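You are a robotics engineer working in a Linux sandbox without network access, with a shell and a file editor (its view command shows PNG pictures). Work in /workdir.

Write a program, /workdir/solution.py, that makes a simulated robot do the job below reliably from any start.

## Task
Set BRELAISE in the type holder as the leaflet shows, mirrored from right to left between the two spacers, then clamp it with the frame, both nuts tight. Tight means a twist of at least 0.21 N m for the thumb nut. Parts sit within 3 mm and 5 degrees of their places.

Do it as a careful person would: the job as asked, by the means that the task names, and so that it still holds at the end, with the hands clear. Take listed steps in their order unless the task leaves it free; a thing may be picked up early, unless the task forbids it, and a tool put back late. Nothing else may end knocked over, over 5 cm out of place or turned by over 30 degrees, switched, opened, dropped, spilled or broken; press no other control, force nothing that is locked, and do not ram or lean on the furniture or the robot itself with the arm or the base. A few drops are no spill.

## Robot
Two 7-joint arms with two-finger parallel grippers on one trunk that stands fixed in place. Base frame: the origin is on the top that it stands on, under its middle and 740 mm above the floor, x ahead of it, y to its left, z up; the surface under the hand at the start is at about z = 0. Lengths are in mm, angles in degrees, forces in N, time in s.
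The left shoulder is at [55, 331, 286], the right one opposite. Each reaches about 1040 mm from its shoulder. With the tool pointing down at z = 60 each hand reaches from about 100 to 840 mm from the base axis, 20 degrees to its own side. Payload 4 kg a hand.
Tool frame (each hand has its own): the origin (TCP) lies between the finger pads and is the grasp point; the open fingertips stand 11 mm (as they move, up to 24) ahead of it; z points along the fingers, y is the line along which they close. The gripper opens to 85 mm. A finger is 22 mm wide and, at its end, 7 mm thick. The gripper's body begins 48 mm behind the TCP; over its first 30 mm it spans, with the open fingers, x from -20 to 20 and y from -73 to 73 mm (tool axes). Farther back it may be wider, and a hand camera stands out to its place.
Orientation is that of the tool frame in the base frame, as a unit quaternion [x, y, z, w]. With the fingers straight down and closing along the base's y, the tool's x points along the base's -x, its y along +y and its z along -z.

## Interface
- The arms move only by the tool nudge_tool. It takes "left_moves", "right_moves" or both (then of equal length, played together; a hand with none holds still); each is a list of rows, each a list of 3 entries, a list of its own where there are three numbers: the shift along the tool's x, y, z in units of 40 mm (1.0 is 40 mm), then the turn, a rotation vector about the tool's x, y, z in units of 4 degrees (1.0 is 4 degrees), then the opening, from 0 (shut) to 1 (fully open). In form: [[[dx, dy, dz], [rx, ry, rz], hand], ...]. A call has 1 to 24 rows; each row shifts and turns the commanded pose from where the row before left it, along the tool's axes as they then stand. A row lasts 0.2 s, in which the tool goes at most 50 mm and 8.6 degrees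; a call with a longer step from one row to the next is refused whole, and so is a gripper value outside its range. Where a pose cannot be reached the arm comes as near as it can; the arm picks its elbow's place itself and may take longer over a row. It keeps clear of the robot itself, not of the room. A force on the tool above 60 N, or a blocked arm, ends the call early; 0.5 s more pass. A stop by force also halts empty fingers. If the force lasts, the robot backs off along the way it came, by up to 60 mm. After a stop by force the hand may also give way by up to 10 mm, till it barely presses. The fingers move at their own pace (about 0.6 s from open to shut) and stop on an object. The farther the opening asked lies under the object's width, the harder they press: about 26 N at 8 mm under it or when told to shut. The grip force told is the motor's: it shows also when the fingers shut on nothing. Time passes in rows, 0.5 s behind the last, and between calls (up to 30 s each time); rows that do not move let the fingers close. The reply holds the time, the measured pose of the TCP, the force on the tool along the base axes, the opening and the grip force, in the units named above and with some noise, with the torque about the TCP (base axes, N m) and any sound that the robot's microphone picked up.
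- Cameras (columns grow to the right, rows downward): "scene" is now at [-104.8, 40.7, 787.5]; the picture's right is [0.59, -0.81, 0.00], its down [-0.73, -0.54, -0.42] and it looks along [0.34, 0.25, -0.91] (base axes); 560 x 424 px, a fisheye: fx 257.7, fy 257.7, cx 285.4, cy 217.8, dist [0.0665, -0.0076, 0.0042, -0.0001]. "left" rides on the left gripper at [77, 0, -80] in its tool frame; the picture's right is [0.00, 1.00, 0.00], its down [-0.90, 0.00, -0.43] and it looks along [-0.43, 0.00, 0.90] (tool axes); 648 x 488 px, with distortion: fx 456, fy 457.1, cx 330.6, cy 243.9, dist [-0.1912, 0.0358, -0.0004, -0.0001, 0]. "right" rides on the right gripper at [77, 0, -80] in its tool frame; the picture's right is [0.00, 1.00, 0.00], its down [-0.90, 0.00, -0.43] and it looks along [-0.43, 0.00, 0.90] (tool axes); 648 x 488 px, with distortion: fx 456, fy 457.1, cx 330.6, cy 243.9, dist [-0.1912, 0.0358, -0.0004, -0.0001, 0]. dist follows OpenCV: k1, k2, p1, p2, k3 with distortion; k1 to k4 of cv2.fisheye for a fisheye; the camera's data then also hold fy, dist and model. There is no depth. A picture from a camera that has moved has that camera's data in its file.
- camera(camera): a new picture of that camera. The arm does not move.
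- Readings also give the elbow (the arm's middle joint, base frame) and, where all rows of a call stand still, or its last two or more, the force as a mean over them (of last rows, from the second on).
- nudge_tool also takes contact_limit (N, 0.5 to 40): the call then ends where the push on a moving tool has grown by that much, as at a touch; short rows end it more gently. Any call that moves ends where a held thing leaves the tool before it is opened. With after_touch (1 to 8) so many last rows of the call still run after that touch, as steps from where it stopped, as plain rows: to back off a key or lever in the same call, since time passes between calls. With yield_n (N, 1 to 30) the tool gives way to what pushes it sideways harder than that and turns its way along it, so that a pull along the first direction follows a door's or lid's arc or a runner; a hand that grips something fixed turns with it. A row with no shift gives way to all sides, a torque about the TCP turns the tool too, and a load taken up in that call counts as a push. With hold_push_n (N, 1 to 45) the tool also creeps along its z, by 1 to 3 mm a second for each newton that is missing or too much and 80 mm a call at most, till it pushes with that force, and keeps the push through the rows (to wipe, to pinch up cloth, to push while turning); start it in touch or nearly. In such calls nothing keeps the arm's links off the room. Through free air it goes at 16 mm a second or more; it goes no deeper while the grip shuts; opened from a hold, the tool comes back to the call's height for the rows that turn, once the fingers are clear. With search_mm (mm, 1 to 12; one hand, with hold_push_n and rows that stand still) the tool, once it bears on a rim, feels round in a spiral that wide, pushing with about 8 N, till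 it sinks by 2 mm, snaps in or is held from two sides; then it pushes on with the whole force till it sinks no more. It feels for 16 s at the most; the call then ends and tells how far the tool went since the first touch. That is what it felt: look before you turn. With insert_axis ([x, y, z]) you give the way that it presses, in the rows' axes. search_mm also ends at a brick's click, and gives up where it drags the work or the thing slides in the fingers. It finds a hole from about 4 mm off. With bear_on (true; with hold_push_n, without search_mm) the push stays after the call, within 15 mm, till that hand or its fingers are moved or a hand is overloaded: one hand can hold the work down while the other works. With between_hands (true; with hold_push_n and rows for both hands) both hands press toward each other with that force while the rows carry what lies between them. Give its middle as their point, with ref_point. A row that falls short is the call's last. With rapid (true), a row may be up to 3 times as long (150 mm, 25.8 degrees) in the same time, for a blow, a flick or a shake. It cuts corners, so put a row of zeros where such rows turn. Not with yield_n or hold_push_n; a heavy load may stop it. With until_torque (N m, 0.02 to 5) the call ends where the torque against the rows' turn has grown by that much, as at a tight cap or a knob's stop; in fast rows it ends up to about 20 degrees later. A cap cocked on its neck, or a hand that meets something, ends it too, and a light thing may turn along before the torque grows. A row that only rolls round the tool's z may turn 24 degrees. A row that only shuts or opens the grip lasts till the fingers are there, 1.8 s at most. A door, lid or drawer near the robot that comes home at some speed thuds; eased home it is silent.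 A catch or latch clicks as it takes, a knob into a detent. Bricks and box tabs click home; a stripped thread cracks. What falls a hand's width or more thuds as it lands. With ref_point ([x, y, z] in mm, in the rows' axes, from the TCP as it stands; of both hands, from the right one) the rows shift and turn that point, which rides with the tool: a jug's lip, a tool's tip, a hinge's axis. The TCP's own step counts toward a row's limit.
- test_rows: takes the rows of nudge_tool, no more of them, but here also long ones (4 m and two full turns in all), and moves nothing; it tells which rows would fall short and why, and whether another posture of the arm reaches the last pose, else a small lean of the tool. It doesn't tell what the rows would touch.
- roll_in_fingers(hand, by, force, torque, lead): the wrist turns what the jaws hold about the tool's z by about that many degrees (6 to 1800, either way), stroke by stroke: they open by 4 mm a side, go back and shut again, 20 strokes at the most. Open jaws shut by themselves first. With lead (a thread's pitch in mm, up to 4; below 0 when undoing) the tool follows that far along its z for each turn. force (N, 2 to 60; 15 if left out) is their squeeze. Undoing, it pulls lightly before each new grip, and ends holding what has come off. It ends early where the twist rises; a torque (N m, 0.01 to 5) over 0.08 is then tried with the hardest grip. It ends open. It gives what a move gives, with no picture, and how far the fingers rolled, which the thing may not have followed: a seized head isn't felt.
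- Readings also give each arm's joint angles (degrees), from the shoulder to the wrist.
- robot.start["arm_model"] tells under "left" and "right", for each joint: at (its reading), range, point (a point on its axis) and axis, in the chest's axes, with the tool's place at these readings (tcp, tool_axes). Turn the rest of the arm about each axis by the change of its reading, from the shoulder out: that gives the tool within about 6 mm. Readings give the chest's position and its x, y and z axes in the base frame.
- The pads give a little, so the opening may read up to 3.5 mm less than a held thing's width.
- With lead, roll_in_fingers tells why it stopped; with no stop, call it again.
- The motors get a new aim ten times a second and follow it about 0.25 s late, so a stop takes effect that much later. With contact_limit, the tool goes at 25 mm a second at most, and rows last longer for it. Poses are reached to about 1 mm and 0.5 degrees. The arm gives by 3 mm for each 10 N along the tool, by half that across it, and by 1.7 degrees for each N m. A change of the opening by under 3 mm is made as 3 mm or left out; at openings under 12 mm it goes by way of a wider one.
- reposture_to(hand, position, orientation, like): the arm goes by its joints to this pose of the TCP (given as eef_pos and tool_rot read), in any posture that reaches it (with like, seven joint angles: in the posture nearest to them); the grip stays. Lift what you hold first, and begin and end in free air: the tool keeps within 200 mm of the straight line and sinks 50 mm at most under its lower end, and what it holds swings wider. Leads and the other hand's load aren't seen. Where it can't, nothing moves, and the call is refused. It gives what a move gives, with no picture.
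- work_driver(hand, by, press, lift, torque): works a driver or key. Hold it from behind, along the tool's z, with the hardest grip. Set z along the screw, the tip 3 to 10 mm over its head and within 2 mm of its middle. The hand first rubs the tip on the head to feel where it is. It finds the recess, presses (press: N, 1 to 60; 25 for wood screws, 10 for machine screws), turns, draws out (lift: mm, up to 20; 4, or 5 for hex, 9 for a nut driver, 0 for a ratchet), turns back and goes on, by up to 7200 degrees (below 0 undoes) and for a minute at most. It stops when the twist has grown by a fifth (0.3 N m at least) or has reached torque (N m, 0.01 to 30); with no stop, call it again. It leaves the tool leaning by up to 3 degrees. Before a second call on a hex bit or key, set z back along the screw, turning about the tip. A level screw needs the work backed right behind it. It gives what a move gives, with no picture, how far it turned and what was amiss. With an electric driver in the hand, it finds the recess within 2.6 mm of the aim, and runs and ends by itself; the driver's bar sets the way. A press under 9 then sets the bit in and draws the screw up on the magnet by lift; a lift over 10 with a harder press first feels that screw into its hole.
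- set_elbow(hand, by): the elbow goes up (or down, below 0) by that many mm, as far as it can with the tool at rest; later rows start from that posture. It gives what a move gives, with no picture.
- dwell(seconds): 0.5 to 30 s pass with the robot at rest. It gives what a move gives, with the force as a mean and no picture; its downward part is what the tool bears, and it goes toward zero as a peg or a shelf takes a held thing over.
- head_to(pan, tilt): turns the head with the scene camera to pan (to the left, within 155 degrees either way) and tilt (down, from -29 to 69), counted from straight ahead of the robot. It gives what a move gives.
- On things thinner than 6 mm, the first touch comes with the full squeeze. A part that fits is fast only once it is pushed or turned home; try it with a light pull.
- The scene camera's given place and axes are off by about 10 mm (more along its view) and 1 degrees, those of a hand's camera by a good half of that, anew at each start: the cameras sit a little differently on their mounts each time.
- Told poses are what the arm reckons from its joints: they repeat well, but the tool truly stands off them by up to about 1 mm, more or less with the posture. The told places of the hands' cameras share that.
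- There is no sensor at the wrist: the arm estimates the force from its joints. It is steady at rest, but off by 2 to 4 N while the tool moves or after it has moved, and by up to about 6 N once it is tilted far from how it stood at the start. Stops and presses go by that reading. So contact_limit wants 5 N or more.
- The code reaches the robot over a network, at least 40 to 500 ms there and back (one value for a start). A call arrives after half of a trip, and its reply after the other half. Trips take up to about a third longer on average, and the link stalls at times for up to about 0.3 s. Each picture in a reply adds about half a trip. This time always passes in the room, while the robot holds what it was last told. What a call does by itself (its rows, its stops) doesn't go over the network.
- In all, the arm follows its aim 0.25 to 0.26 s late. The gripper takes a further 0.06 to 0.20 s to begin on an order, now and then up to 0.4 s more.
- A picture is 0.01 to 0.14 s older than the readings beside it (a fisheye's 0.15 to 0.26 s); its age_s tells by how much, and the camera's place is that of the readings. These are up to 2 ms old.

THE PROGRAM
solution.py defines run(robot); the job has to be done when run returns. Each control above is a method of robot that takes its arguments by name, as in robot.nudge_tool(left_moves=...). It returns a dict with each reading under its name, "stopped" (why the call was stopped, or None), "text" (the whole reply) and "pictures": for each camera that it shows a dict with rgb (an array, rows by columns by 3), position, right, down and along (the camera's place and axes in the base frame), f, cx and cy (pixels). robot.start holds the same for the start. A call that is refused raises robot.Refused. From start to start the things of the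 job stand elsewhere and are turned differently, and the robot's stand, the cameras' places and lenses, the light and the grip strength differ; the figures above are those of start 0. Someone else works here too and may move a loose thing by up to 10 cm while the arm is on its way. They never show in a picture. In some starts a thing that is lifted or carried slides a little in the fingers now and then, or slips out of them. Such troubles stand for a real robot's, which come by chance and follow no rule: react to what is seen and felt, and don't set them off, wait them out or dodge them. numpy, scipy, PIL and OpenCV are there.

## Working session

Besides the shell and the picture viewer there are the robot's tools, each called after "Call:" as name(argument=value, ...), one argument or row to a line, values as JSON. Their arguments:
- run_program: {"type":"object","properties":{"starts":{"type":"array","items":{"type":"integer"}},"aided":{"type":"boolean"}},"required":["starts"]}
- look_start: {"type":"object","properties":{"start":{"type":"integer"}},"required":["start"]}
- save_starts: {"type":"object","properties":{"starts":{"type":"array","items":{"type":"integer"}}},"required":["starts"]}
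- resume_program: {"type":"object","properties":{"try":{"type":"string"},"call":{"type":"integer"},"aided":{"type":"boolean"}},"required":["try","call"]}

Start 0 reads:
clock: 0.0
left_eef_pos: [64.8, 801.0, 261.4]
left_tool_rot: [0.0, 1.0, -0.001, 0.0]
left_ft_force: [0.0, 0.0, 0.0]
left_ft_torque: [0.0, 0.0, 0.0]
left_gripper_width: 85.1
left_gripper_force: 0.0
left_joint angles: [-80.7, 24.3, 13.4, 84.4, -5.7, 72.1, -85.2]
left_elbow: [83.1, 503.2, 669.0]
right_eef_pos: [452.4, 84.7, 308.5]
right_tool_rot: [0.0, 1.0, 0.0, 0.0]
right_ft_force: [0.0, 0.0, 0.0]
right_ft_torque: [0.0, 0.0, 0.0]
right_gripper_width: 85.1
right_gripper_force: 0.2
right_joint angles: [46.5, 37.5, 0.1, 52.8, -0.1, 89.7, 133.6]
right_elbow: [239.9, -147.9, 620.0]
chest position: [-0.1, 0.0, 285.8]
chest axes: [[1.0, 0.0, 0.0], [0.0, 1.0, 0.0], [0.0, 0.0, 1.0]]
head pan, tilt: [36.4, 64.9]
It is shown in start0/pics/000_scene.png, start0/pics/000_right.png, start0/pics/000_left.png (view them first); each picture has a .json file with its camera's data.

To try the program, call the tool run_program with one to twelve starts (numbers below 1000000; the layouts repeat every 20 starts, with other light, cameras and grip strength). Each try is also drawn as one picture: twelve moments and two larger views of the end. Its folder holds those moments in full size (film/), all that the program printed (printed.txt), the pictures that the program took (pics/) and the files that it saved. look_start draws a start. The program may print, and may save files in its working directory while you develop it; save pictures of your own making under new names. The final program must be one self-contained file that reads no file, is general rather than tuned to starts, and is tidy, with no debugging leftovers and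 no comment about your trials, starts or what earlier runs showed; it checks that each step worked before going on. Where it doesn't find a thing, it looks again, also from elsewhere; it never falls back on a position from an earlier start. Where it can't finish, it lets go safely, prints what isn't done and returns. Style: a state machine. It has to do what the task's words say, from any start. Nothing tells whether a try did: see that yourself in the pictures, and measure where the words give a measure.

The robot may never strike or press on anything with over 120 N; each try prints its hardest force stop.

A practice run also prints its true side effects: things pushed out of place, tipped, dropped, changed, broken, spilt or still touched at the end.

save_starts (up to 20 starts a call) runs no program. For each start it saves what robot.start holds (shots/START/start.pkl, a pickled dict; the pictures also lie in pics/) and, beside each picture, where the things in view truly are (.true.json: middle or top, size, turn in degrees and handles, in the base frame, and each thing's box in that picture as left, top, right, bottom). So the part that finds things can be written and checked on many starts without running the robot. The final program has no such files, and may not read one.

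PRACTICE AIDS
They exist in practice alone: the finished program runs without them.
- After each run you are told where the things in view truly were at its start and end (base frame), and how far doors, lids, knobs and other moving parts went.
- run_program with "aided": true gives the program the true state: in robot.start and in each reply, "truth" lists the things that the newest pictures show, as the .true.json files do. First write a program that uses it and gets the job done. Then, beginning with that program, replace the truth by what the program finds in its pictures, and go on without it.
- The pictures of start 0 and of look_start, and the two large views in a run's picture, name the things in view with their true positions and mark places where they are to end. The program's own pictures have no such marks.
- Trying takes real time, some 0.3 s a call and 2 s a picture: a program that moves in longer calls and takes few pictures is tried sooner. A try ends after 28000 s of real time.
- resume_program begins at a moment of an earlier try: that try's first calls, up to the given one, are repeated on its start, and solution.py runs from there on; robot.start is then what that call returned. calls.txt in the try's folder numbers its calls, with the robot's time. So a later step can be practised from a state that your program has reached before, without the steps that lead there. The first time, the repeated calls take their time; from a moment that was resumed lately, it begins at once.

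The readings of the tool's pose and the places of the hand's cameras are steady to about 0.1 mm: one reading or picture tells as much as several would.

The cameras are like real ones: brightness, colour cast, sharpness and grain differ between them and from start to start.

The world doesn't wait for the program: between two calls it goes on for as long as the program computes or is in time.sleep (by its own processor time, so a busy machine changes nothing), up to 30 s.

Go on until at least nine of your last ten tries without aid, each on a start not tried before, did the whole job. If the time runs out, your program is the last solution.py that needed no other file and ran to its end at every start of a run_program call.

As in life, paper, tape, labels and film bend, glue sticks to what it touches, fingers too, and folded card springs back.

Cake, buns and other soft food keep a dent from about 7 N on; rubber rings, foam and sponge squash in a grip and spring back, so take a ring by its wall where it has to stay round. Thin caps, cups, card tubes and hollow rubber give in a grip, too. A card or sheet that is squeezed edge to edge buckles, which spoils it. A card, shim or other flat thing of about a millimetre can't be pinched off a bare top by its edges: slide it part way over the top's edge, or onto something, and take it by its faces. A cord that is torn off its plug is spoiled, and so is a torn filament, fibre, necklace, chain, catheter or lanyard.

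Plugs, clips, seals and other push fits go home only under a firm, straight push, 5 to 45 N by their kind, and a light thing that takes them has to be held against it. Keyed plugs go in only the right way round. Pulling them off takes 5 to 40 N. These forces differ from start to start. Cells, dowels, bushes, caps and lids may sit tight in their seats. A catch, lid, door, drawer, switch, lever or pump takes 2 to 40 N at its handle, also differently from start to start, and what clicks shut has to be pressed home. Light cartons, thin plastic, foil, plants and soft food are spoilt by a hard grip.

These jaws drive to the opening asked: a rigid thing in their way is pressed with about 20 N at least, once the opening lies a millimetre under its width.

```bash
cd /workdir; ls -laR . | head -50; cat start0/pics/*.json; nproc; free -g; python3 -c "import cv2, numpy, scipy, sys; print(cv2.__version__, numpy.__version__, scipy.__version__, sys.version)"; pip list 2>/dev/null
```

```text
.:
total 16
drwxr-xr-x  4 agent agent 4096 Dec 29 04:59 .
drwxr-xr-x 22 root  root  4096 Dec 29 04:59 ..
drwxr-xr-x  2 agent agent 4096 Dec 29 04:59 pics
drwxr-xr-x  3 agent agent 4096 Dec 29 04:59 start0

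./pics:
total 8
drwxr-xr-x 2 agent agent 4096 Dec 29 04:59 .
drwxr-xr-x 4 agent agent 4096 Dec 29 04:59 ..

./start0:
total 12
drwxr-xr-x 3 agent agent 4096 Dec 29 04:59 .
drwxr-xr-x 4 agent agent 4096 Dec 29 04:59 ..
drwxr-xr-x 2 agent agent 4096 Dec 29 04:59 pics

./start0/pics:
total 1312
drwxr-xr-x 2 agent agent   4096 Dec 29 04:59 .
drwxr-xr-x 3 agent agent   4096 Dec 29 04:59 ..
-rw-r--r-- 1 agent agent    274 Jan  1  1970 000_left.json
-rw-r--r-- 1 agent agent 426869 Jan  1  1970 000_left.png
-rw-r--r-- 1 agent agent    270 Jan  1  1970 000_right.json
-rw-r--r-- 1 agent agent 456455 Jan  1  1970 000_right.png
-rw-r--r-- 1 agent agent    270 Jan  1  1970 000_scene.json
-rw-r--r-- 1 agent agent 431557 Jan  1  1970 000_scene.png
{"position": [-12.3, 801.3, 341.3], "right": [-0.0002, 1.0, -0.0016], "down": [0.9029, 0.0009, 0.4299], "along": [0.4299, -0.0014, -0.9029], "f": 456.0, "cx": 330.6, "cy": 243.9, "fy": 457.1, "dist": [-0.1912, 0.0358, -0.0004, -0.0001, 0], "model": "radial", "age_s": 0.037}{"position": [374.2, 85.0, 388.4], "right": [-0.0007, 1.0, 0.0011], "down": [0.9025, 0.0002, 0.4307], "along": [0.4307, 0.0012, -0.9025], "f": 456.0, "cx": 330.6, "cy": 243.9, "fy": 457.1, "dist": [-0.1912, 0.0358, -0.0004, -0.0001, 0], "model": "radial", "age_s": 0.02}{"position": [-104.8, 40.7, 787.5], "right": [0.5928, -0.8053, 0.0], "down": [-0.729, -0.5367, -0.4248], "along": [0.3421, 0.2519, -0.9053], "f": 257.7, "cx": 285.4, "cy": 217.8, "fy": 257.7, "dist": [0.0665, -0.0076, 0.0042, -0.0001], "model": "fisheye", "age_s": 0.21}2
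               total        used        free      shared  buff/cache   available
Mem:               3           0           3           0           0           3
Swap:              0           0           0
4.12.0 2.3.5 1.16.1 3.13.15 (main, Aug  5 2026, 12:25:43) [GCC 15.3.0]
```

View /workdir/start0/pics/000_scene.png

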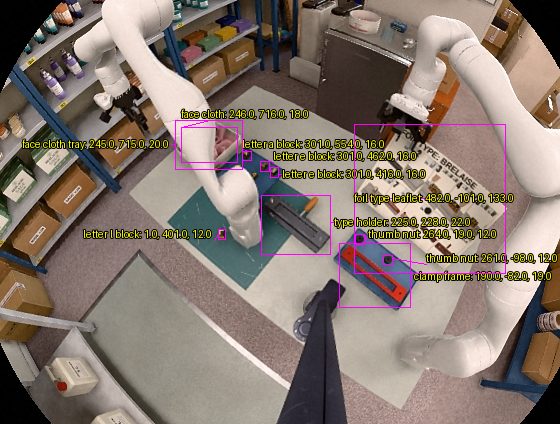

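View /workdir/start0/pics/000_right.png

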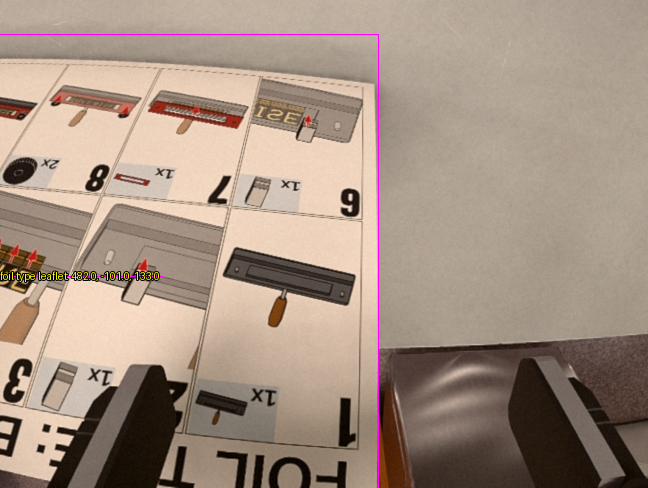

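View /workdir/start0/pics/000_left.png

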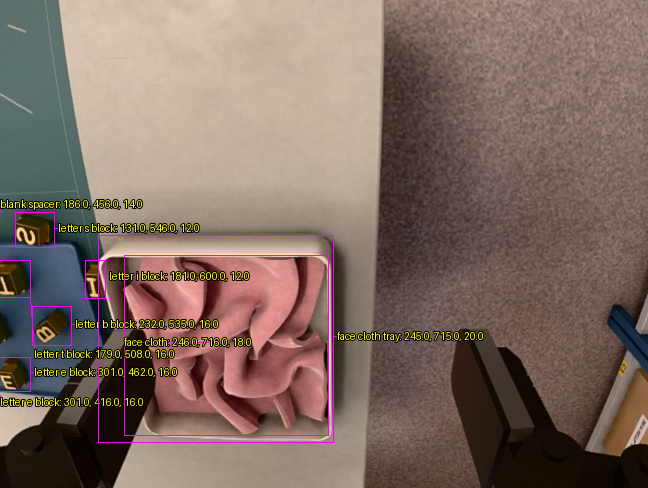

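Call:
save_starts(
  starts=[0,1,2,3,4,5,6,7,8,9,10,11,12,13,14,15,16,17,18,19],
)

```text
shots/0: start.pkl, pics/000_scene.true.json, pics/000_right.true.json, pics/000_left.true.json
shots/1: start.pkl, pics/000_scene.true.json, pics/000_right.true.json, pics/000_left.true.json
shots/2: start.pkl, pics/000_scene.true.json, pics/000_right.true.json, pics/000_left.true.json
shots/3: start.pkl, pics/000_scene.true.json, pics/000_right.true.json, pics/000_left.true.json
shots/4: start.pkl, pics/000_scene.true.json, pics/000_right.true.json, pics/000_left.true.json
shots/5: start.pkl, pics/000_scene.true.json, pics/000_right.true.json, pics/000_left.true.json
shots/6: start.pkl, pics/000_scene.true.json, pics/000_right.true.json, pics/000_left.true.json
shots/7: start.pkl, pics/000_scene.true.json, pics/000_right.true.json, pics/000_left.true.json
shots/8: start.pkl, pics/000_scene.true.json, pics/000_right.true.json, pics/000_left.true.json
shots/9: start.pkl, pics/000_scene.true.json, pics/000_right.true.json, pics/000_left.true.json
shots/10: start.pkl, pics/000_scene.true.json, pics/000_right.true.json, pics/000_left.true.json
shots/11: start.pkl, pics/000_scene.true.json, pics/000_right.true.json, pics/000_left.true.json
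shots/12: start.pkl, pics/000_scene.true.json, pics/000_right.true.json, pics/000_left.true.json
shots/13: start.pkl, pics/000_scene.true.json, pics/000_right.true.json, pics/000_left.true.json
shots/14: start.pkl, pics/000_scene.true.json, pics/000_right.true.json, pics/000_left.true.json
shots/15: start.pkl, pics/000_scene.true.json, pics/000_right.true.json, pics/000_left.true.json
shots/16: start.pkl, pics/000_scene.true.json, pics/000_right.true.json, pics/000_left.true.json
shots/17: start.pkl, pics/000_scene.true.json, pics/000_right.true.json, pics/000_left.true.json
shots/18: start.pkl, pics/000_scene.true.json, pics/000_right.true.json, pics/000_left.true.json
shots/19: start.pkl, pics/000_scene.true.json, pics/000_right.true.json, pics/000_left.true.json
```

Call:
look_start(
  start=1,
)

```text
clock: 0.0
left_eef_pos: [537.8, 77.8, 307.4]
left_tool_rot: [0.0, 1.0, 0.0, 0.0]
left_ft_force: [0.0, 0.0, 0.0]
left_ft_torque: [0.0, 0.0, 0.0]
left_gripper_width: 85.2
left_gripper_force: 0.1
left_joint angles: [14.7, 35.1, -26.5, 60.9, 14.9, 87.1, 142.3]
left_elbow: [292.9, 275.0, 631.9]
right_eef_pos: [492.9, -431.5, 298.0]
right_tool_rot: [-0.001, 1.0, 0.0, 0.001]
right_ft_force: [0.0, 0.0, 0.0]
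right_ft_torque: [0.0, 0.0, 0.0]
right_gripper_width: 85.2
right_gripper_force: 0.2
right_joint angles: [26.0, 26.9, 61.4, 86.0, -23.8, 81.1, -143.5]
right_elbow: [240.0, -252.0, 657.9]
chest position: [-0.1, 0.1, 285.9]
chest axes: [[1.0, 0.0, 0.0], [0.0, 1.0, 0.0], [0.0, 0.0, 1.0]]
head pan, tilt: [-48.3, 52.4]
pictures: runs/002_start1/pics/000_scene.png, runs/002_start1/pics/000_right.png, runs/002_start1/pics/000_left.png
```

```bash
cd /workdir; ls -R shots/0 runs; cat shots/0/pics/*.true.json; python3 -c "
import pickle
d=pickle.load(open('shots/0/start.pkl','rb'))
for k,v in d.items():
    if k=='pictures':
        for c,p in v.items(): print(c,{a:(b if a!='rgb' else b.shape) for a,b in p.items()})
    else: print(k,repr(v))
"
```

```text
runs:
002_start1

runs/002_start1:
pics

runs/002_start1/pics:
000_left.json
000_left.png
000_right.json
000_right.png
000_scene.json
000_scene.png

shots/0:
pics
start.pkl

shots/0/pics:
000_left.json
000_left.png
000_left.true.json
000_right.json
000_right.png
000_right.true.json
000_scene.json
000_scene.png
000_scene.true.json
{"time_s": 0.0, "things": [{"name": "type holder", "centre": [225.0, 228.0, 22.0], "size": [250.0, 158.0, 44.0], "yaw": -94.0, "tilt": 0, "foot_top_z": [0.0, 44.0]}, {"name": "letter b block", "centre": [232.0, 535.0, 16.0], "size": [18.0, 30.0, 23.0], "yaw": 32.0, "tilt": 0, "foot_top_z": [4.0, 27.0], "box": [32, 306, 71, 345]}, {"name": "letter e block", "centre": [301.0, 462.0, 16.0], "size": [17.0, 30.0, 23.0], "yaw": -90.0, "tilt": 0, "foot_top_z": [4.0, 27.0], "box": [-2, 357, 30, 391]}, {"name": "letter l block", "centre": [1.0, 401.0, 12.0], "size": [16.0, 30.0, 23.0], "yaw": 125.0, "tilt": 0, "foot_top_z": [0.0, 23.0]}, {"name": "letter a block", "centre": [301.0, 554.0, 16.0], "size": [21.0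, 30.0, 23.0], "yaw": -90.0, "tilt": 0, "foot_top_z": [4.0, 27.0]}, {"name": "letter i block", "centre": [181.0, 600.0, 12.0], "size": [12.0, 30.0, 23.0], "yaw": -93.0, "tilt": 0, "foot_top_z": [0.0, 23.0], "box": [85, 260, 105, 298]}, {"name": "letter s block", "centre": [131.0, 546.0, 12.0], "size": [18.0, 30.0, 23.0], "yaw": 164.0, "tilt": 0, "foot_top_z": [0.0, 23.0], "box": [15, 212, 54, 247]}, {"name": "letter e block", "centre": [301.0, 416.0, 16.0], "size": [17.0, 30.0, 23.0], "yaw": -90.0, "tilt": 0, "foot_top_z": [4.0, 27.0], "box": [-17, 356, -3, 387]}, {"name": "blank spacer", "centre": [186.0, 456.0, 14.0], "size": [14.0, 30.0, 20.0], "yaw": -99.0, "tilt": 0, "foot_top_z": [4.0, 24.0], "box": [-22, 266, -13, 297]}, {"name": "clamp frame", "centre": [190.0, -82.0, 19.0], "size": [244.0, 50.0, 6.0], "yaw": -94.0, "tilt": 0, "foot_top_z": [16.0, 22.0]}, {"name": "thumb nut", "centre": [264.0, 19.0, 12.0], "size": [28.0, 28.0, 15.0], "yaw": 53.0, "tilt": 0, "foot_top_z": [4.0, 19.0]}, {"name": "thumb nut", "centre": [261.0, -98.0, 12.0], "size": [28.0, 28.0, 15.0], "yaw": -94.0, "tilt": 0, "foot_top_z": [4.0, 19.0]}, {"name": "foil type leaflet", "centre": [482.0, -101.0, 133.0], "size": [420.0, 193.0, 265.0], "yaw": -97.0, "tilt": 0, "foot_top_z": [0.0, 265.0]}, {"name": "face cloth", "centre": [246.0, 716.0, 18.0], "corners": [[344.0, 804.0, 16.0], [155.0, 805.0, 7.0], [146.0, 653.0, 7.0], [344.0, 626.0, 11.0]], "top_z": 48.0, "own_corners": [[344.0, 804.0, 16.0], [155.0, 805.0, 7.0], [146.0, 653.0, 7.0], [344.0, 626.0, 11.0]], "lies_open": 0.39, "box": [124, 255, 328, 435]}, {"name": "face cloth tray", "centre": [245.0, 715.0, 20.0], "size": [190.0, 210.0, 40.0], "yaw": -90.0, "tilt": 0, "foot_top_z": [0.0, 40.0], "box": [98, 235, 333, 442]}, {"name": "letter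 t block", "centre": [179.0, 508.0, 16.0], "size": [20.0, 30.0, 23.0], "yaw": -90.0, "tilt": 0, "foot_top_z": [4.0, 27.0], "box": [-7, 260, 30, 297]}]}{"time_s": 0.0, "things": [{"name": "type holder", "centre": [225.0, 228.0, 22.0], "size": [250.0, 158.0, 44.0], "yaw": -94.0, "tilt": 0, "foot_top_z": [0.0, 44.0]}, {"name": "letter b block", "centre": [232.0, 535.0, 16.0], "size": [18.0, 30.0, 23.0], "yaw": 32.0, "tilt": 0, "foot_top_z": [4.0, 27.0]}, {"name": "letter e block", "centre": [301.0, 462.0, 16.0], "size": [17.0, 30.0, 23.0], "yaw": -90.0, "tilt": 0, "foot_top_z": [4.0, 27.0]}, {"name": "letter l block", "centre": [1.0, 401.0, 12.0], "size": [16.0, 30.0, 23.0], "yaw": 125.0, "tilt": 0, "foot_top_z": [0.0, 23.0]}, {"name": "letter a block", "centre": [301.0, 554.0, 16.0], "size": [21.0, 30.0, 23.0], "yaw": -90.0, "tilt": 0, "foot_top_z": [4.0, 27.0]}, {"name": "letter i block", "centre": [181.0, 600.0, 12.0], "size": [12.0, 30.0, 23.0], "yaw": -93.0, "tilt": 0, "foot_top_z": [0.0, 23.0]}, {"name": "letter s block", "centre": [131.0, 546.0, 12.0], "size": [18.0, 30.0, 23.0], "yaw": 164.0, "tilt": 0, "foot_top_z": [0.0, 23.0]}, {"name": "letter e block", "centre": [301.0, 416.0, 16.0], "size": [17.0, 30.0, 23.0], "yaw": -90.0, "tilt": 0, "foot_top_z": [4.0, 27.0]}, {"name": "blank spacer", "centre": [186.0, 456.0, 14.0], "size": [14.0, 30.0, 20.0], "yaw": -99.0, "tilt": 0, "foot_top_z": [4.0, 24.0]}, {"name": "clamp frame", "centre": [190.0, -82.0, 19.0], "size": [244.0, 50.0, 6.0], "yaw": -94.0, "tilt": 0, "foot_top_z": [16.0, 22.0]}, {"name": "thumb nut", "centre": [264.0, 19.0, 12.0], "size": [28.0, 28.0, 15.0], "yaw": 53.0, "tilt": 0, "foot_top_z": [4.0, 19.0]}, {"name": "thumb nut", "centre": [261.0, -98.0, 12.0], "size": [28.0, 28.0, 15.0], "yaw": -94.0, "tilt":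 0, "foot_top_z": [4.0, 19.0]}, {"name": "foil type leaflet", "centre": [482.0, -101.0, 133.0], "size": [420.0, 193.0, 265.0], "yaw": -97.0, "tilt": 0, "foot_top_z": [0.0, 265.0], "box": [-10, 34, 378, 519]}, {"name": "face cloth", "centre": [246.0, 716.0, 18.0], "corners": [[344.0, 804.0, 16.0], [155.0, 805.0, 7.0], [146.0, 653.0, 7.0], [344.0, 626.0, 11.0]], "top_z": 48.0, "own_corners": [[344.0, 804.0, 16.0], [155.0, 805.0, 7.0], [146.0, 653.0, 7.0], [344.0, 626.0, 11.0]], "lies_open": 0.39}, {"name": "face cloth tray", "centre": [245.0, 715.0, 20.0], "size": [190.0, 210.0, 40.0], "yaw": -90.0, "tilt": 0, "foot_top_z": [0.0, 40.0]}, {"name": "letter t block", "centre": [179.0, 508.0, 16.0], "size": [20.0, 30.0, 23.0], "yaw": -90.0, "tilt": 0, "foot_top_z": [4.0, 27.0]}]}{"time_s": 0.0, "things": [{"name": "type holder", "centre": [225.0, 228.0, 22.0], "size": [250.0, 158.0, 44.0], "yaw": -94.0, "tilt": 0, "foot_top_z": [0.0, 44.0], "box": [261, 195, 330, 254]}, {"name": "letter b block", "centre": [232.0, 535.0, 16.0], "size": [18.0, 30.0, 23.0], "yaw": 32.0, "tilt": 0, "foot_top_z": [4.0, 27.0]}, {"name": "letter e block", "centre": [301.0, 462.0, 16.0], "size": [17.0, 30.0, 23.0], "yaw": -90.0, "tilt": 0, "foot_top_z": [4.0, 27.0], "box": [260, 161, 269, 171]}, {"name": "letter l block", "centre": [1.0, 401.0, 12.0], "size": [16.0, 30.0, 23.0], "yaw": 125.0, "tilt": 0, "foot_top_z": [0.0, 23.0], "box": [218, 229, 225, 239]}, {"name": "letter a block", "centre": [301.0, 554.0, 16.0], "size": [21.0, 30.0, 23.0], "yaw": -90.0, "tilt": 0, "foot_top_z": [4.0, 27.0], "box": [242, 151, 251, 160]}, {"name": "letter i block", "centre": [181.0, 600.0, 12.0], "size": [12.0, 30.0, 23.0], "yaw": -93.0, "tilt": 0, "foot_top_z": [0.0, 23.0]}, {"name": "letter s block", "centre": [131.0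, 546.0, 12.0], "size": [18.0, 30.0, 23.0], "yaw": 164.0, "tilt": 0, "foot_top_z": [0.0, 23.0]}, {"name": "letter e block", "centre": [301.0, 416.0, 16.0], "size": [17.0, 30.0, 23.0], "yaw": -90.0, "tilt": 0, "foot_top_z": [4.0, 27.0], "box": [270, 167, 278, 177]}, {"name": "blank spacer", "centre": [186.0, 456.0, 14.0], "size": [14.0, 30.0, 20.0], "yaw": -99.0, "tilt": 0, "foot_top_z": [4.0, 24.0]}, {"name": "clamp frame", "centre": [190.0, -82.0, 19.0], "size": [244.0, 50.0, 6.0], "yaw": -94.0, "tilt": 0, "foot_top_z": [16.0, 22.0], "box": [339, 243, 410, 307]}, {"name": "thumb nut", "centre": [264.0, 19.0, 12.0], "size": [28.0, 28.0, 15.0], "yaw": 53.0, "tilt": 0, "foot_top_z": [4.0, 19.0], "box": [355, 234, 364, 244]}, {"name": "thumb nut", "centre": [261.0, -98.0, 12.0], "size": [28.0, 28.0, 15.0], "yaw": -94.0, "tilt": 0, "foot_top_z": [4.0, 19.0], "box": [383, 255, 392, 264]}, {"name": "foil type leaflet", "centre": [482.0, -101.0, 133.0], "size": [420.0, 193.0, 265.0], "yaw": -97.0, "tilt": 0, "foot_top_z": [0.0, 265.0], "box": [354, 124, 505, 273]}, {"name": "face cloth", "centre": [246.0, 716.0, 18.0], "corners": [[344.0, 804.0, 16.0], [155.0, 805.0, 7.0], [146.0, 653.0, 7.0], [344.0, 626.0, 11.0]], "top_z": 48.0, "own_corners": [[344.0, 804.0, 16.0], [155.0, 805.0, 7.0], [146.0, 653.0, 7.0], [344.0, 626.0, 11.0]], "lies_open": 0.39, "box": [181, 127, 237, 162]}, {"name": "face cloth tray", "centre": [245.0, 715.0, 20.0], "size": [190.0, 210.0, 40.0], "yaw": -90.0, "tilt": 0, "foot_top_z": [0.0, 40.0], "box": [175, 120, 242, 169]}, {"name": "letter t block", "centre": [179.0, 508.0, 16.0], "size": [20.0, 30.0, 23.0], "yaw": -90.0, "tilt": 0, "foot_top_z": [4.0, 27.0]}]}stopped None
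text 'clock: 0.0\nleft_eef_pos: [64.8, 801.0, 261.4]\nleft_tool_rot: [0.0, 1.0, -0.001, 0.0]\nleft_ft_force: [0.0, 0.0, 0.0]\nleft_ft_torque: [0.0, 0.0, 0.0]\nleft_gripper_width: 85.1\nleft_gripper_force: 0.0\nleft_joint angles: [-80.7, 24.3, 13.4, 84.4, -5.7, 72.1, -85.2]\nleft_elbow: [83.1, 503.2, 669.0]\nright_eef_pos: [452.4, 84.7, 308.5]\nright_tool_rot: [0.0, 1.0, 0.0, 0.0]\nright_ft_force: [0.0, 0.0, 0.0]\nright_ft_torque: [0.0, 0.0, 0.0]\nright_gripper_width: 85.1\nright_gripper_force: 0.2\nright_joint angles: [46.5, 37.5, 0.1, 52.8, -0.1, 89.7, 133.6]\nright_elbow: [239.9, -147.9, 620.0]\nchest position: [-0.1, 0.0, 285.8]\nchest axes: [[1.0, 0.0, 0.0], [0.0, 1.0, 0.0], [0.0, 0.0, 1.0]]\nhead pan, tilt: [36.4, 64.9]'
clock 0.0
left_eef_pos [64.8, 801.0, 261.4]
left_tool_rot [0.0, 1.0, -0.001, 0.0]
left_ft_force [0.0, 0.0, 0.0]
left_ft_torque [0.0, 0.0, 0.0]
left_gripper_width 85.1
left_gripper_force 0.0
left_joint angles [-80.7, 24.3, 13.4, 84.4, -5.7, 72.1, -85.2]
left_elbow [83.1, 503.2, 669.0]
right_eef_pos [452.4, 84.7, 308.5]
right_tool_rot [0.0, 1.0, 0.0, 0.0]
right_ft_force [0.0, 0.0, 0.0]
right_ft_torque [0.0, 0.0, 0.0]
right_gripper_width 85.1
right_gripper_force 0.2
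right_joint angles [46.5, 37.5, 0.1, 52.8, -0.1, 89.7, 133.6]
right_elbow [239.9, -147.9, 620.0]
chest position [-0.1, 0.0, 285.8]
chest axes [[1.0, 0.0, 0.0], [0.0, 1.0, 0.0], [0.0, 0.0, 1.0]]
head pan, tilt [36.4, 64.9]
scene {'position': array([-104.8,   40.7,  787.5]), 'right': array([ 0.5928, -0.8053,  0.    ]), 'down': array([-0.729 , -0.5367, -0.4248]), 'along': array([ 0.3421,  0.2519, -0.9053]), 'f': 257.7, 'cx': 285.4, 'cy': 217.8, 'fy': 257.7, 'dist': array([ 0.0665, -0.0076,  0.0042, -0.0001]), 'model': 'fisheye', 'age_s': 0.21, 'rgb': (424, 560, 3)}
right {'position': array([374.2,  85. , 388.4]), 'right': array([-7.0e-04,  1.0e+00,  1.1e-03]), 'down': array([9.025e-01, 2.000e-04, 4.307e-01]), 'along': array([ 0.4307,  0.0012, -0.9025]), 'f': 456.0, 'cx': 330.6, 'cy': 243.9, 'fy': 457.1, 'dist': array([-1.912e-01,  3.580e-02, -4.000e-04, -1.000e-04,  0.000e+00]), 'model': 'radial', 'age_s': 0.02, 'rgb': (488, 648, 3)}
left {'position': array([-12.3, 801.3, 341.3]), 'right': array([-2.0e-04,  1.0e+00, -1.6e-03]), 'down': array([9.029e-01, 9.000e-04, 4.299e-01]), 'along': array([ 0.4299, -0.0014, -0.9029]), 'f': 456.0, 'cx': 330.6, 'cy': 243.9, 'fy': 457.1, 'dist': array([-1.912e-01,  3.580e-02, -4.000e-04, -1.000e-04,  0.000e+00]), 'model': 'radial', 'age_s': 0.037, 'rgb': (488, 648, 3)}
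arm_model {'left': {'at': [-80.66, 24.3, 13.44, 84.39, -5.75, 72.07, -85.23], 'range': [[-175.0, 175.0], [-126.0, 126.0], [-175.0, 175.0], [2.0, 145.0], [-175.0, 175.0], [-117.0, 117.0], [-175.0, 175.0]], 'point': [[60.0, 330.0, -128.3], [54.7, 330.9, 0.0], [62.5, 417.3, 191.8], [82.8, 503.1, 382.9], [72.8, 701.0, 317.8], [64.7, 801.4, 285.1], [64.8, 801.1, 117.6]], 'axis': [[0.0, 0.0, -1.0], [-0.9868, 0.1623, 0.0], [0.0668, 0.4061, 0.9114], [-0.9941, -0.0512, 0.0956], [-0.0786, 0.9477, -0.3093], [-0.9966, -0.0825, 0.0004], [-0.0003, -0.0015, -1.0]], 'slides': [False, False, False, False, False, False, False], 'tcp': [64.8, 800.9, -24.4], 'tool_axes': [[-1.0, 0.0007, 0.0003], [0.0007, 1.0, -0.0015], [-0.0003, -0.0015, -1.0]]}, 'right': {'at': [46.46, 37.51, 0.07, 52.78, -0.06, 89.67, 133.55], 'range': [[-175.0, 175.0], [-126.0, 126.0], [-175.0, 175.0], [2.0, 145.0], [-175.0, 175.0], [-117.0, 117.0], [-175.0, 175.0]], 'point': [[60.0, -330.0, -128.3], [63.9, -333.7, 0.0], [156.8, -245.2, 166.9], [240.4, -148.0, 333.8], [379.5, 7.4, 332.8], [452.4, 84.2, 332.2], [452.3, 84.5, 164.8]], 'axis': [[0.0, 0.0, 1.0], [-0.7249, 0.6889, 0.0], [-0.4194, -0.4414, -0.7933], [-0.7243, 0.6895, -0.0007], [-0.6895, -0.7242, 0.005], [-0.7243, 0.6895, 0.0002], [-0.0004, -0.0008, 1.0]], 'slides': [False, False, False, False, False, False, False], 'tcp': [452.4, 84.6, 22.7], 'tool_axes': [[-1.0, 0.0007, -0.0004], [0.0007, 1.0, 0.0008], [0.0004, 0.0008, -1.0]]}}
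```

View /workdir/runs/002_start1/pics/000_scene.png

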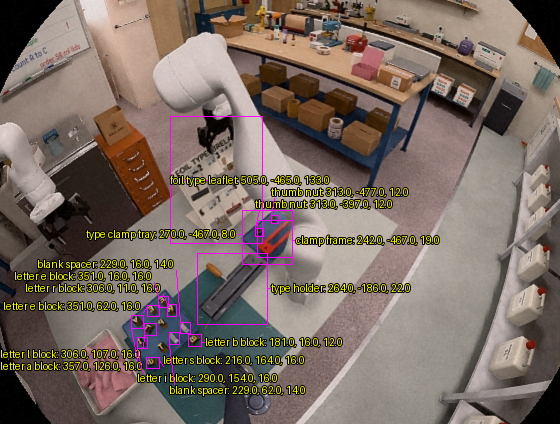

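```bash
cd /workdir; cat > /tmp/tab.py <<'E'
import json,pickle,glob
import numpy as np
for s in range(20):
    d=pickle.load(open(f'shots/{s}/start.pkl','rb'))
    t=json.load(open(f'shots/{s}/pics/000_scene.true.json'))['things']
    print('---',s,'L',d['left_eef_pos'],'R',d['right_eef_pos'],'head',d['head pan, tilt'],'chest',d['chest position'])
    print('  '+'; '.join(f"{x['name'].replace('letter ','').replace(' block','')} {[int(v) for v in x['centre']]} y{x.get('yaw',0):.0f}"+(f" T{x['tilt']}" if x.get('tilt') else '') for x in t))
E
python3 /tmp/tab.py
python3 - <<'E'
import pickle, numpy as np, cv2
ims=[pickle.load(open(f'/workdir/shots/{s}/start.pkl','rb'))['pictures']['scene']['rgb'] for s in range(20)]
print([i.shape for i in ims])
for k in range(0,20,6):
    sub=ims[k:k+6]
    while len(sub)<6: sub.append(np.zeros_like(ims[0]))
    m=np.vstack([np.hstack(sub[:3]),np.hstack(sub[3:])])
    cv2.imwrite(f'/tmp/m{k}.png',m[:,:,::-1])
E
```

```text
--- 0 L [64.8, 801.0, 261.4] R [452.4, 84.7, 308.5] head [36.4, 64.9] chest [-0.1, 0.0, 285.8]
  type holder [225, 228, 22] y-94; b [232, 535, 16] y32; e [301, 462, 16] y-90; l [1, 401, 12] y125; a [301, 554, 16] y-90; i [181, 600, 12] y-93; s [131, 546, 12] y164; e [301, 416, 16] y-90; blank spacer [186, 456, 14] y-99; clamp frame [190, -82, 19] y-94; thumb nut [264, 19, 12] y53; thumb nut [261, -98, 12] y-94; foil type leaflet [482, -101, 133] y-97; face cloth [246, 716, 18] y0; face cloth tray [245, 715, 20] y-90; t [179, 508, 16] y-90
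--- 1 L [537.8, 77.8, 307.4] R [492.9, -431.5, 298.0] head [-48.3, 52.4] chest [-0.1, 0.1, 285.9]
  type holder [264, -186, 22] y-85; b [181, 16, 12] y-177; r [306, 11, 16] y-117; e [351, 62, 16] y-90; l [306, 107, 16] y22; a [357, 126, 16] y89; i [290, 154, 16] y-90; s [216, 164, 16] y150; e [351, 16, 16] y-90; blank spacer [229, 62, 14] y-90; blank spacer [229, 16, 14] y-90; clamp frame [242, -467, 19] y-90; thumb nut [313, -397, 12] y-90; thumb nut [313, -477, 12] y-90; foil type leaflet [505, -465, 133] y-87; type clamp tray [270, -467, 8] y-90
--- 2 L [543.3, -16.3, 332.8] R [439.9, -396.2, 294.4] head [-17.1, 68.8] chest [-0.1, 0.1, 285.8]
  type holder [229, -182, 22] y-88; b [185, -29, 12] y92; r [228, 11, 16] y-79; e [301, 62, 16] y-90; l [240, 108, 16] y-90; a [301, 154, 16] y-90; i [280, 104, 16] y-27; s [194, 159, 16] y83; e [301, 16, 16] y-90; blank spacer [179, 62, 14] y-90; blank spacer [179, 16, 14] y-90; clamp frame [192, -467, 19] y-90; thumb nut [265, -388, 12] y-177; thumb nut [263, -477, 12] y-90; foil type leaflet [469, -520, 133] y-94; type clamp tray [220, -467, 8] y-90
--- 3 L [442.2, 608.5, 291.1] R [376.2, 10.9, 340.6] head [23.8, 53.4] chest [-0.0, 0.1, 285.8]
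  type holder [234, 25, 22] y-90; b [288, 314, 16] y-89; r [229, 221, 16] y-89; e [267, 174, 12] y81; l [227, 313, 16] y-89; a [287, 360, 16] y-89; i [226, 359, 16] y-89; s [165, 357, 16] y-89; e [290, 222, 16] y-89; blank spacer [167, 265, 14] y-89; blank spacer [168, 219, 14] y-89; clamp frame [192, -267, 19] y-90; thumb nut [263, -197, 12] y-90; thumb nut [263, -277, 12] y-90; face cloth [246, 516, 18] y0; face cloth tray [245, 515, 20] y-90
--- 4 L [448.6, 100.2, 299.4] R [457.1, -294.4, 299.0] head [-22.1, 56.4] chest [0.2, 0.0, 285.7]
  type holder [221, -134, 22] y-96; b [301, 158, 16] y-90; r [240, 66, 16] y-90; e [301, 112, 16] y-90; l [117, 245, 8] y-36 T90; a [293, 204, 16] y-135; i [240, 204, 16] y-90; s [179, 204, 16] y-90; e [301, 66, 16] y-90; blank spacer [192, 114, 14] y25; blank spacer [179, 66, 14] y-90; clamp frame [192, -417, 19] y-90; thumb nut [263, -347, 12] y-90; thumb nut [263, -427, 12] y-90; foil type leaflet [456, -514, 133] y-88; p [240, 112, 16] y-90
--- 5 L [541.2, 47.0, 328.5] R [453.8, -373.7, 325.2] head [-52.6, 68.8] chest [0.0, 0.0, 285.8]
  type holder [267, -186, 22] y-93; b [343, 111, 16] y-88; r [284, 18, 16] y-88; e [344, 65, 16] y-88; l [282, 121, 16] y-166; a [341, 157, 16] y-88; i [280, 156, 16] y-88; s [219, 154, 16] y-88; e [345, 19, 16] y-88; blank spacer [222, 62, 14] y-88; blank spacer [223, 16, 14] y-88; clamp frame [242, -467, 19] y-90; thumb nut [313, -397, 12] y-90; thumb nut [313, -477, 12] y-90; foil type leaflet [506, -529, 133] y-100; type clamp tray [270, -467, 8] y-90
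--- 6 L [369.5, -70.8, 332.7] R [423.2, -462.8, 349.5] head [-12.6, 60.7] chest [0.0, 0.1, 285.9]
  type holder [248, -190, 22] y-90; b [301, 108, 16] y-90; r [283, 52, 16] y88; e [128, -17, 12] y104; l [212, 195, 12] y95; a [301, 154, 16] y-90; i [130, 107, 12] y-92; s [179, 154, 16] y-90; e [255, 9, 16] y-14; blank spacer [179, 62, 14] y-90; blank spacer [179, 16, 14] y-90; clamp frame [192, -467, 19] y-90; thumb nut [263, -397, 12] y-90; thumb nut [263, -477, 12] y-90; foil type leaflet [505, -427, 133] y-98; p [240, 62, 16] y-90
--- 7 L [426.4, 172.9, 286.5] R [407.7, -212.5, 351.8] head [-28.4, 68.8] chest [-0.0, -0.0, 285.7]
  type holder [273, -137, 22] y-94; b [337, 173, 16] y-89; r [278, 79, 16] y-89; e [338, 127, 16] y-89; l [276, 171, 16] y-89; a [336, 219, 16] y-89; i [275, 217, 16] y-89; s [359, 24, 12] y-93; e [339, 81, 16] y-89; blank spacer [216, 124, 14] y-89; blank spacer [217, 78, 14] y-89; clamp frame [242, -417, 19] y-90; thumb nut [299, -345, 12] y-94; thumb nut [313, -427, 12] y-90; p [277, 125, 16] y-89; brass type tray [277, 148, 6] y-89
--- 8 L [479.7, 254.2, 266.1] R [448.7, -99.7, 313.5] head [-22.4, 47.2] chest [-0.0, -0.1, 285.9]
  type holder [169, -84, 22] y92; b [150, 73, 12] y94; r [279, 202, 16] y-1; e [237, 208, 16] y78; l [247, 255, 16] y-45; a [180, 249, 16] y-24; i [131, 254, 12] y166; s [177, 298, 12] y92; e [275, 113, 16] y94; blank spacer [179, 162, 14] y-90; blank spacer [179, 116, 14] y-90; clamp frame [192, -367, 19] y-90; thumb nut [263, -297, 12] y-90; thumb nut [263, -377, 12] y-90; p [240, 162, 16] y-90; brass type tray [240, 185, 6] y-90
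--- 9 L [368.3, 78.4, 348.8] R [468.9, -274.9, 318.9] head [-3.8, 57.5] chest [-0.2, 0.2, 285.9]
  type holder [270, -137, 22] y-87; b [333, 158, 16] y159; r [281, 72, 16] y-88; e [275, 205, 16] y86; l [278, 164, 16] y-88; a [338, 212, 16] y-88; i [309, 25, 12] y94; s [216, 208, 16] y-88; e [342, 74, 16] y-88; blank spacer [219, 116, 14] y-88; blank spacer [220, 70, 14] y-88; clamp frame [242, -417, 19] y-90; thumb nut [318, -302, 12] y-159; thumb nut [313, -427, 12] y-90; foil type leaflet [469, -390, 133] y-90; p [280, 118, 16] y-88
--- 10 L [450.0, 97.7, 302.1] R [424.1, -401.3, 352.3] head [6.9, 56.4] chest [0.0, -0.0, 285.9]
  type holder [271, -160, 22] y-91; b [301, 108, 16] y-90; r [240, 16, 16] y-90; e [301, 62, 16] y-90; l [232, 161, 16] y20; a [301, 154, 16] y-90; i [138, 195, 12] y111; s [229, 108, 16] y35; e [301, 16, 16] y-90; blank spacer [165, 68, 14] y43; blank spacer [179, 16, 14] y-90; clamp frame [192, -467, 19] y-90; thumb nut [264, -381, 12] y-17; thumb nut [263, -477, 12] y-90; foil type leaflet [497, -446, 133] y-81; p [240, 62, 16] y-90
--- 11 L [433.8, 452.7, 262.8] R [373.3, 45.5, 279.5] head [21.1, 68.8] chest [0.1, 0.1, 285.7]
  type holder [237, 25, 22] y-94; b [283, 317, 16] y-84; r [233, 219, 16] y-84; e [288, 271, 16] y-84; l [222, 310, 16] y-84; a [263, 367, 16] y-166; i [217, 356, 16] y-84; s [156, 349, 16] y-84; e [293, 226, 16] y-84; blank spacer [167, 258, 14] y-84; blank spacer [172, 212, 14] y-84; clamp frame [192, -267, 19] y-90; thumb nut [256, -160, 12] y-161; thumb nut [263, -277, 12] y-90; face cloth [246, 516, 18] y0; face cloth tray [245, 515, 20] y-90
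--- 12 L [433.7, 452.5, 299.1] R [373.3, 45.0, 317.8] head [44.2, 66.5] chest [0.2, 0.2, 285.9]
  type holder [223, 126, 22] y98; b [300, 406, 16] y-94; r [233, 318, 16] y-94; e [297, 361, 16] y-94; l [239, 410, 16] y-94; a [302, 452, 16] y-94; i [241, 456, 16] y-94; e [294, 315, 16] y-94; blank spacer [175, 368, 14] y-94; blank spacer [172, 322, 14] y-94; clamp frame [192, -167, 19] y-90; thumb nut [263, -97, 12] y-90; thumb nut [263, -177, 12] y-90; p [236, 364, 16] y-94; foil type leaflet [507, -195, 133] y-104; brass type tray [237, 387, 6] y-94
--- 13 L [424.5, 487.5, 296.3] R [374.2, 36.5, 313.1] head [11.9, 50.1] chest [-0.1, 0.1, 285.8]
  type holder [235, 12, 22] y-91; b [294, 314, 16] y-90; r [232, 222, 16] y-90; e [294, 268, 16] y-90; l [210, 368, 16] y10; a [294, 360, 16] y-90; s [172, 360, 16] y-90; e [284, 227, 16] y89; blank spacer [172, 268, 14] y-90; blank spacer [171, 222, 14] y-90; clamp frame [192, -267, 19] y-90; thumb nut [263, -197, 12] y-90; thumb nut [263, -277, 12] y-90; face cloth [246, 516, 18] y0; face cloth tray [245, 515, 20] y-90; brass type tray [233, 291, 6] y-90
--- 14 L [376.1, 5.3, 262.5] R [417.3, -418.4, 349.4] head [-25.7, 68.8] chest [-0.2, -0.1, 285.8]
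  type holder [231, -168, 22] y-85; b [297, 122, 16] y-87; r [240, 28, 16] y-87; e [299, 76, 16] y-87; l [236, 120, 16] y-87; a [294, 168, 16] y-87; i [225, 149, 16] y-69; s [173, 163, 16] y-87; e [301, 30, 16] y-87; blank spacer [177, 71, 14] y-87; blank spacer [188, 34, 14] y-135; clamp frame [192, -467, 19] y-90; thumb nut [263, -397, 12] y-90; thumb nut [263, -477, 12] y-90; foil type leaflet [418, -527, 133] y-88; p [238, 74, 16] y-87
--- 15 L [500.5, 376.9, 295.0] R [450.5, -93.1, 246.4] head [-5.7, 68.8] chest [-0.1, -0.2, 285.9]
  type holder [281, -36, 22] y-91; b [351, 258, 16] y-90; r [290, 166, 16] y-90; e [351, 212, 16] y-90; l [346, 297, 16] y-69; a [182, 329, 12] y-170; i [290, 304, 16] y-90; s [229, 304, 16] y-90; e [351, 166, 16] y-90; blank spacer [229, 212, 14] y-90; blank spacer [229, 166, 14] y-90; clamp frame [242, -317, 19] y-90; thumb nut [302, -212, 12] y-176; thumb nut [313, -327, 12] y-90; foil type leaflet [543, -296, 133] y-90; face cloth [296, 466, 18] y0
--- 16 L [536.0, 89.3, 257.7] R [410.6, -356.4, 325.0] head [-35.0, 60.1] chest [0.2, 0.2, 285.8]
  type holder [279, -184, 22] y-89; b [315, 105, 16] y120; r [304, 18, 16] y-78; e [354, 75, 16] y-78; l [182, 187, 12] y145; a [183, -16, 12] y164; i [276, 152, 16] y-78; s [216, 140, 16] y-78; e [364, 30, 16] y-78; blank spacer [235, 50, 14] y-78; blank spacer [250, -9, 14] y121; clamp frame [242, -467, 19] y-90; thumb nut [319, -403, 12] y131; thumb nut [313, -477, 12] y-90; foil type leaflet [515, -481, 133] y-95; p [295, 63, 16] y-78
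--- 17 L [435.4, 147.5, 327.8] R [521.3, -255.9, 272.0] head [-28.2, 50.3] chest [0.1, -0.1, 285.7]
  type holder [261, -152, 22] y5; b [351, 158, 16] y-90; r [290, 66, 16] y-90; e [181, 152, 12] y-7; l [271, 168, 16] y157; a [351, 204, 16] y-90; i [290, 204, 16] y-90; s [229, 204, 16] y-90; e [351, 66, 16] y-90; blank spacer [229, 112, 14] y-90; blank spacer [229, 66, 14] y-90; clamp frame [243, -406, 19] y-85; thumb nut [308, -330, 12] y-85; thumb nut [314, -410, 12] y-85; foil type leaflet [493, -506, 133] y-90; p [290, 112, 16] y-90
--- 18 L [420.5, 184.8, 300.4] R [423.6, -179.3, 259.6] head [10.9, 68.8] chest [0.0, 0.2, 285.9]
  type holder [228, -127, 22] y-95; b [303, 175, 16] y-90; r [213, 90, 16] y34; e [303, 129, 16] y-90; l [242, 176, 16] y-90; a [303, 221, 16] y-90; i [222, 228, 16] y179; s [259, 234, 16] y-104; e [303, 83, 16] y-90; blank spacer [181, 130, 14] y-90; blank spacer [166, 97, 14] y85; clamp frame [192, -417, 19] y-90; thumb nut [253, -305, 12] y-33; thumb nut [263, -427, 12] y-90; foil type leaflet [534, -398, 133] y-90; p [242, 130, 16] y-90
--- 19 L [457.4, 597.5, 271.8] R [376.4, 1.2, 350.3] head [30.0, 68.3] chest [0.1, -0.2, 285.8]
  type holder [219, 23, 22] y-92; b [301, 308, 16] y-90; r [240, 216, 16] y-90; e [280, 258, 16] y-160; l [240, 308, 16] y-90; a [301, 354, 16] y-90; s [179, 354, 16] y-90; e [301, 216, 16] y-90; blank spacer [179, 262, 14] y-90; blank spacer [179, 216, 14] y-90; clamp frame [192, -267, 19] y-90; thumb nut [270, -162, 12] y-79; thumb nut [263, -277, 12] y-90; face cloth [246, 516, 18] y0; face cloth tray [245, 515, 20] y-90; foil type leaflet [487, -287, 133] y-108
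[(424, 560, 3), (424, 560, 3), (424, 560, 3), (424, 560, 3), (424, 560, 3), (424, 560, 3), (424, 560, 3), (424, 560, 3), (424, 560, 3), (424, 560, 3), (424, 560, 3), (424, 560, 3), (424, 560, 3), (424, 560, 3), (424, 560, 3), (424, 560, 3), (424, 560, 3), (424, 560, 3), (424, 560, 3), (424, 560, 3)]
```

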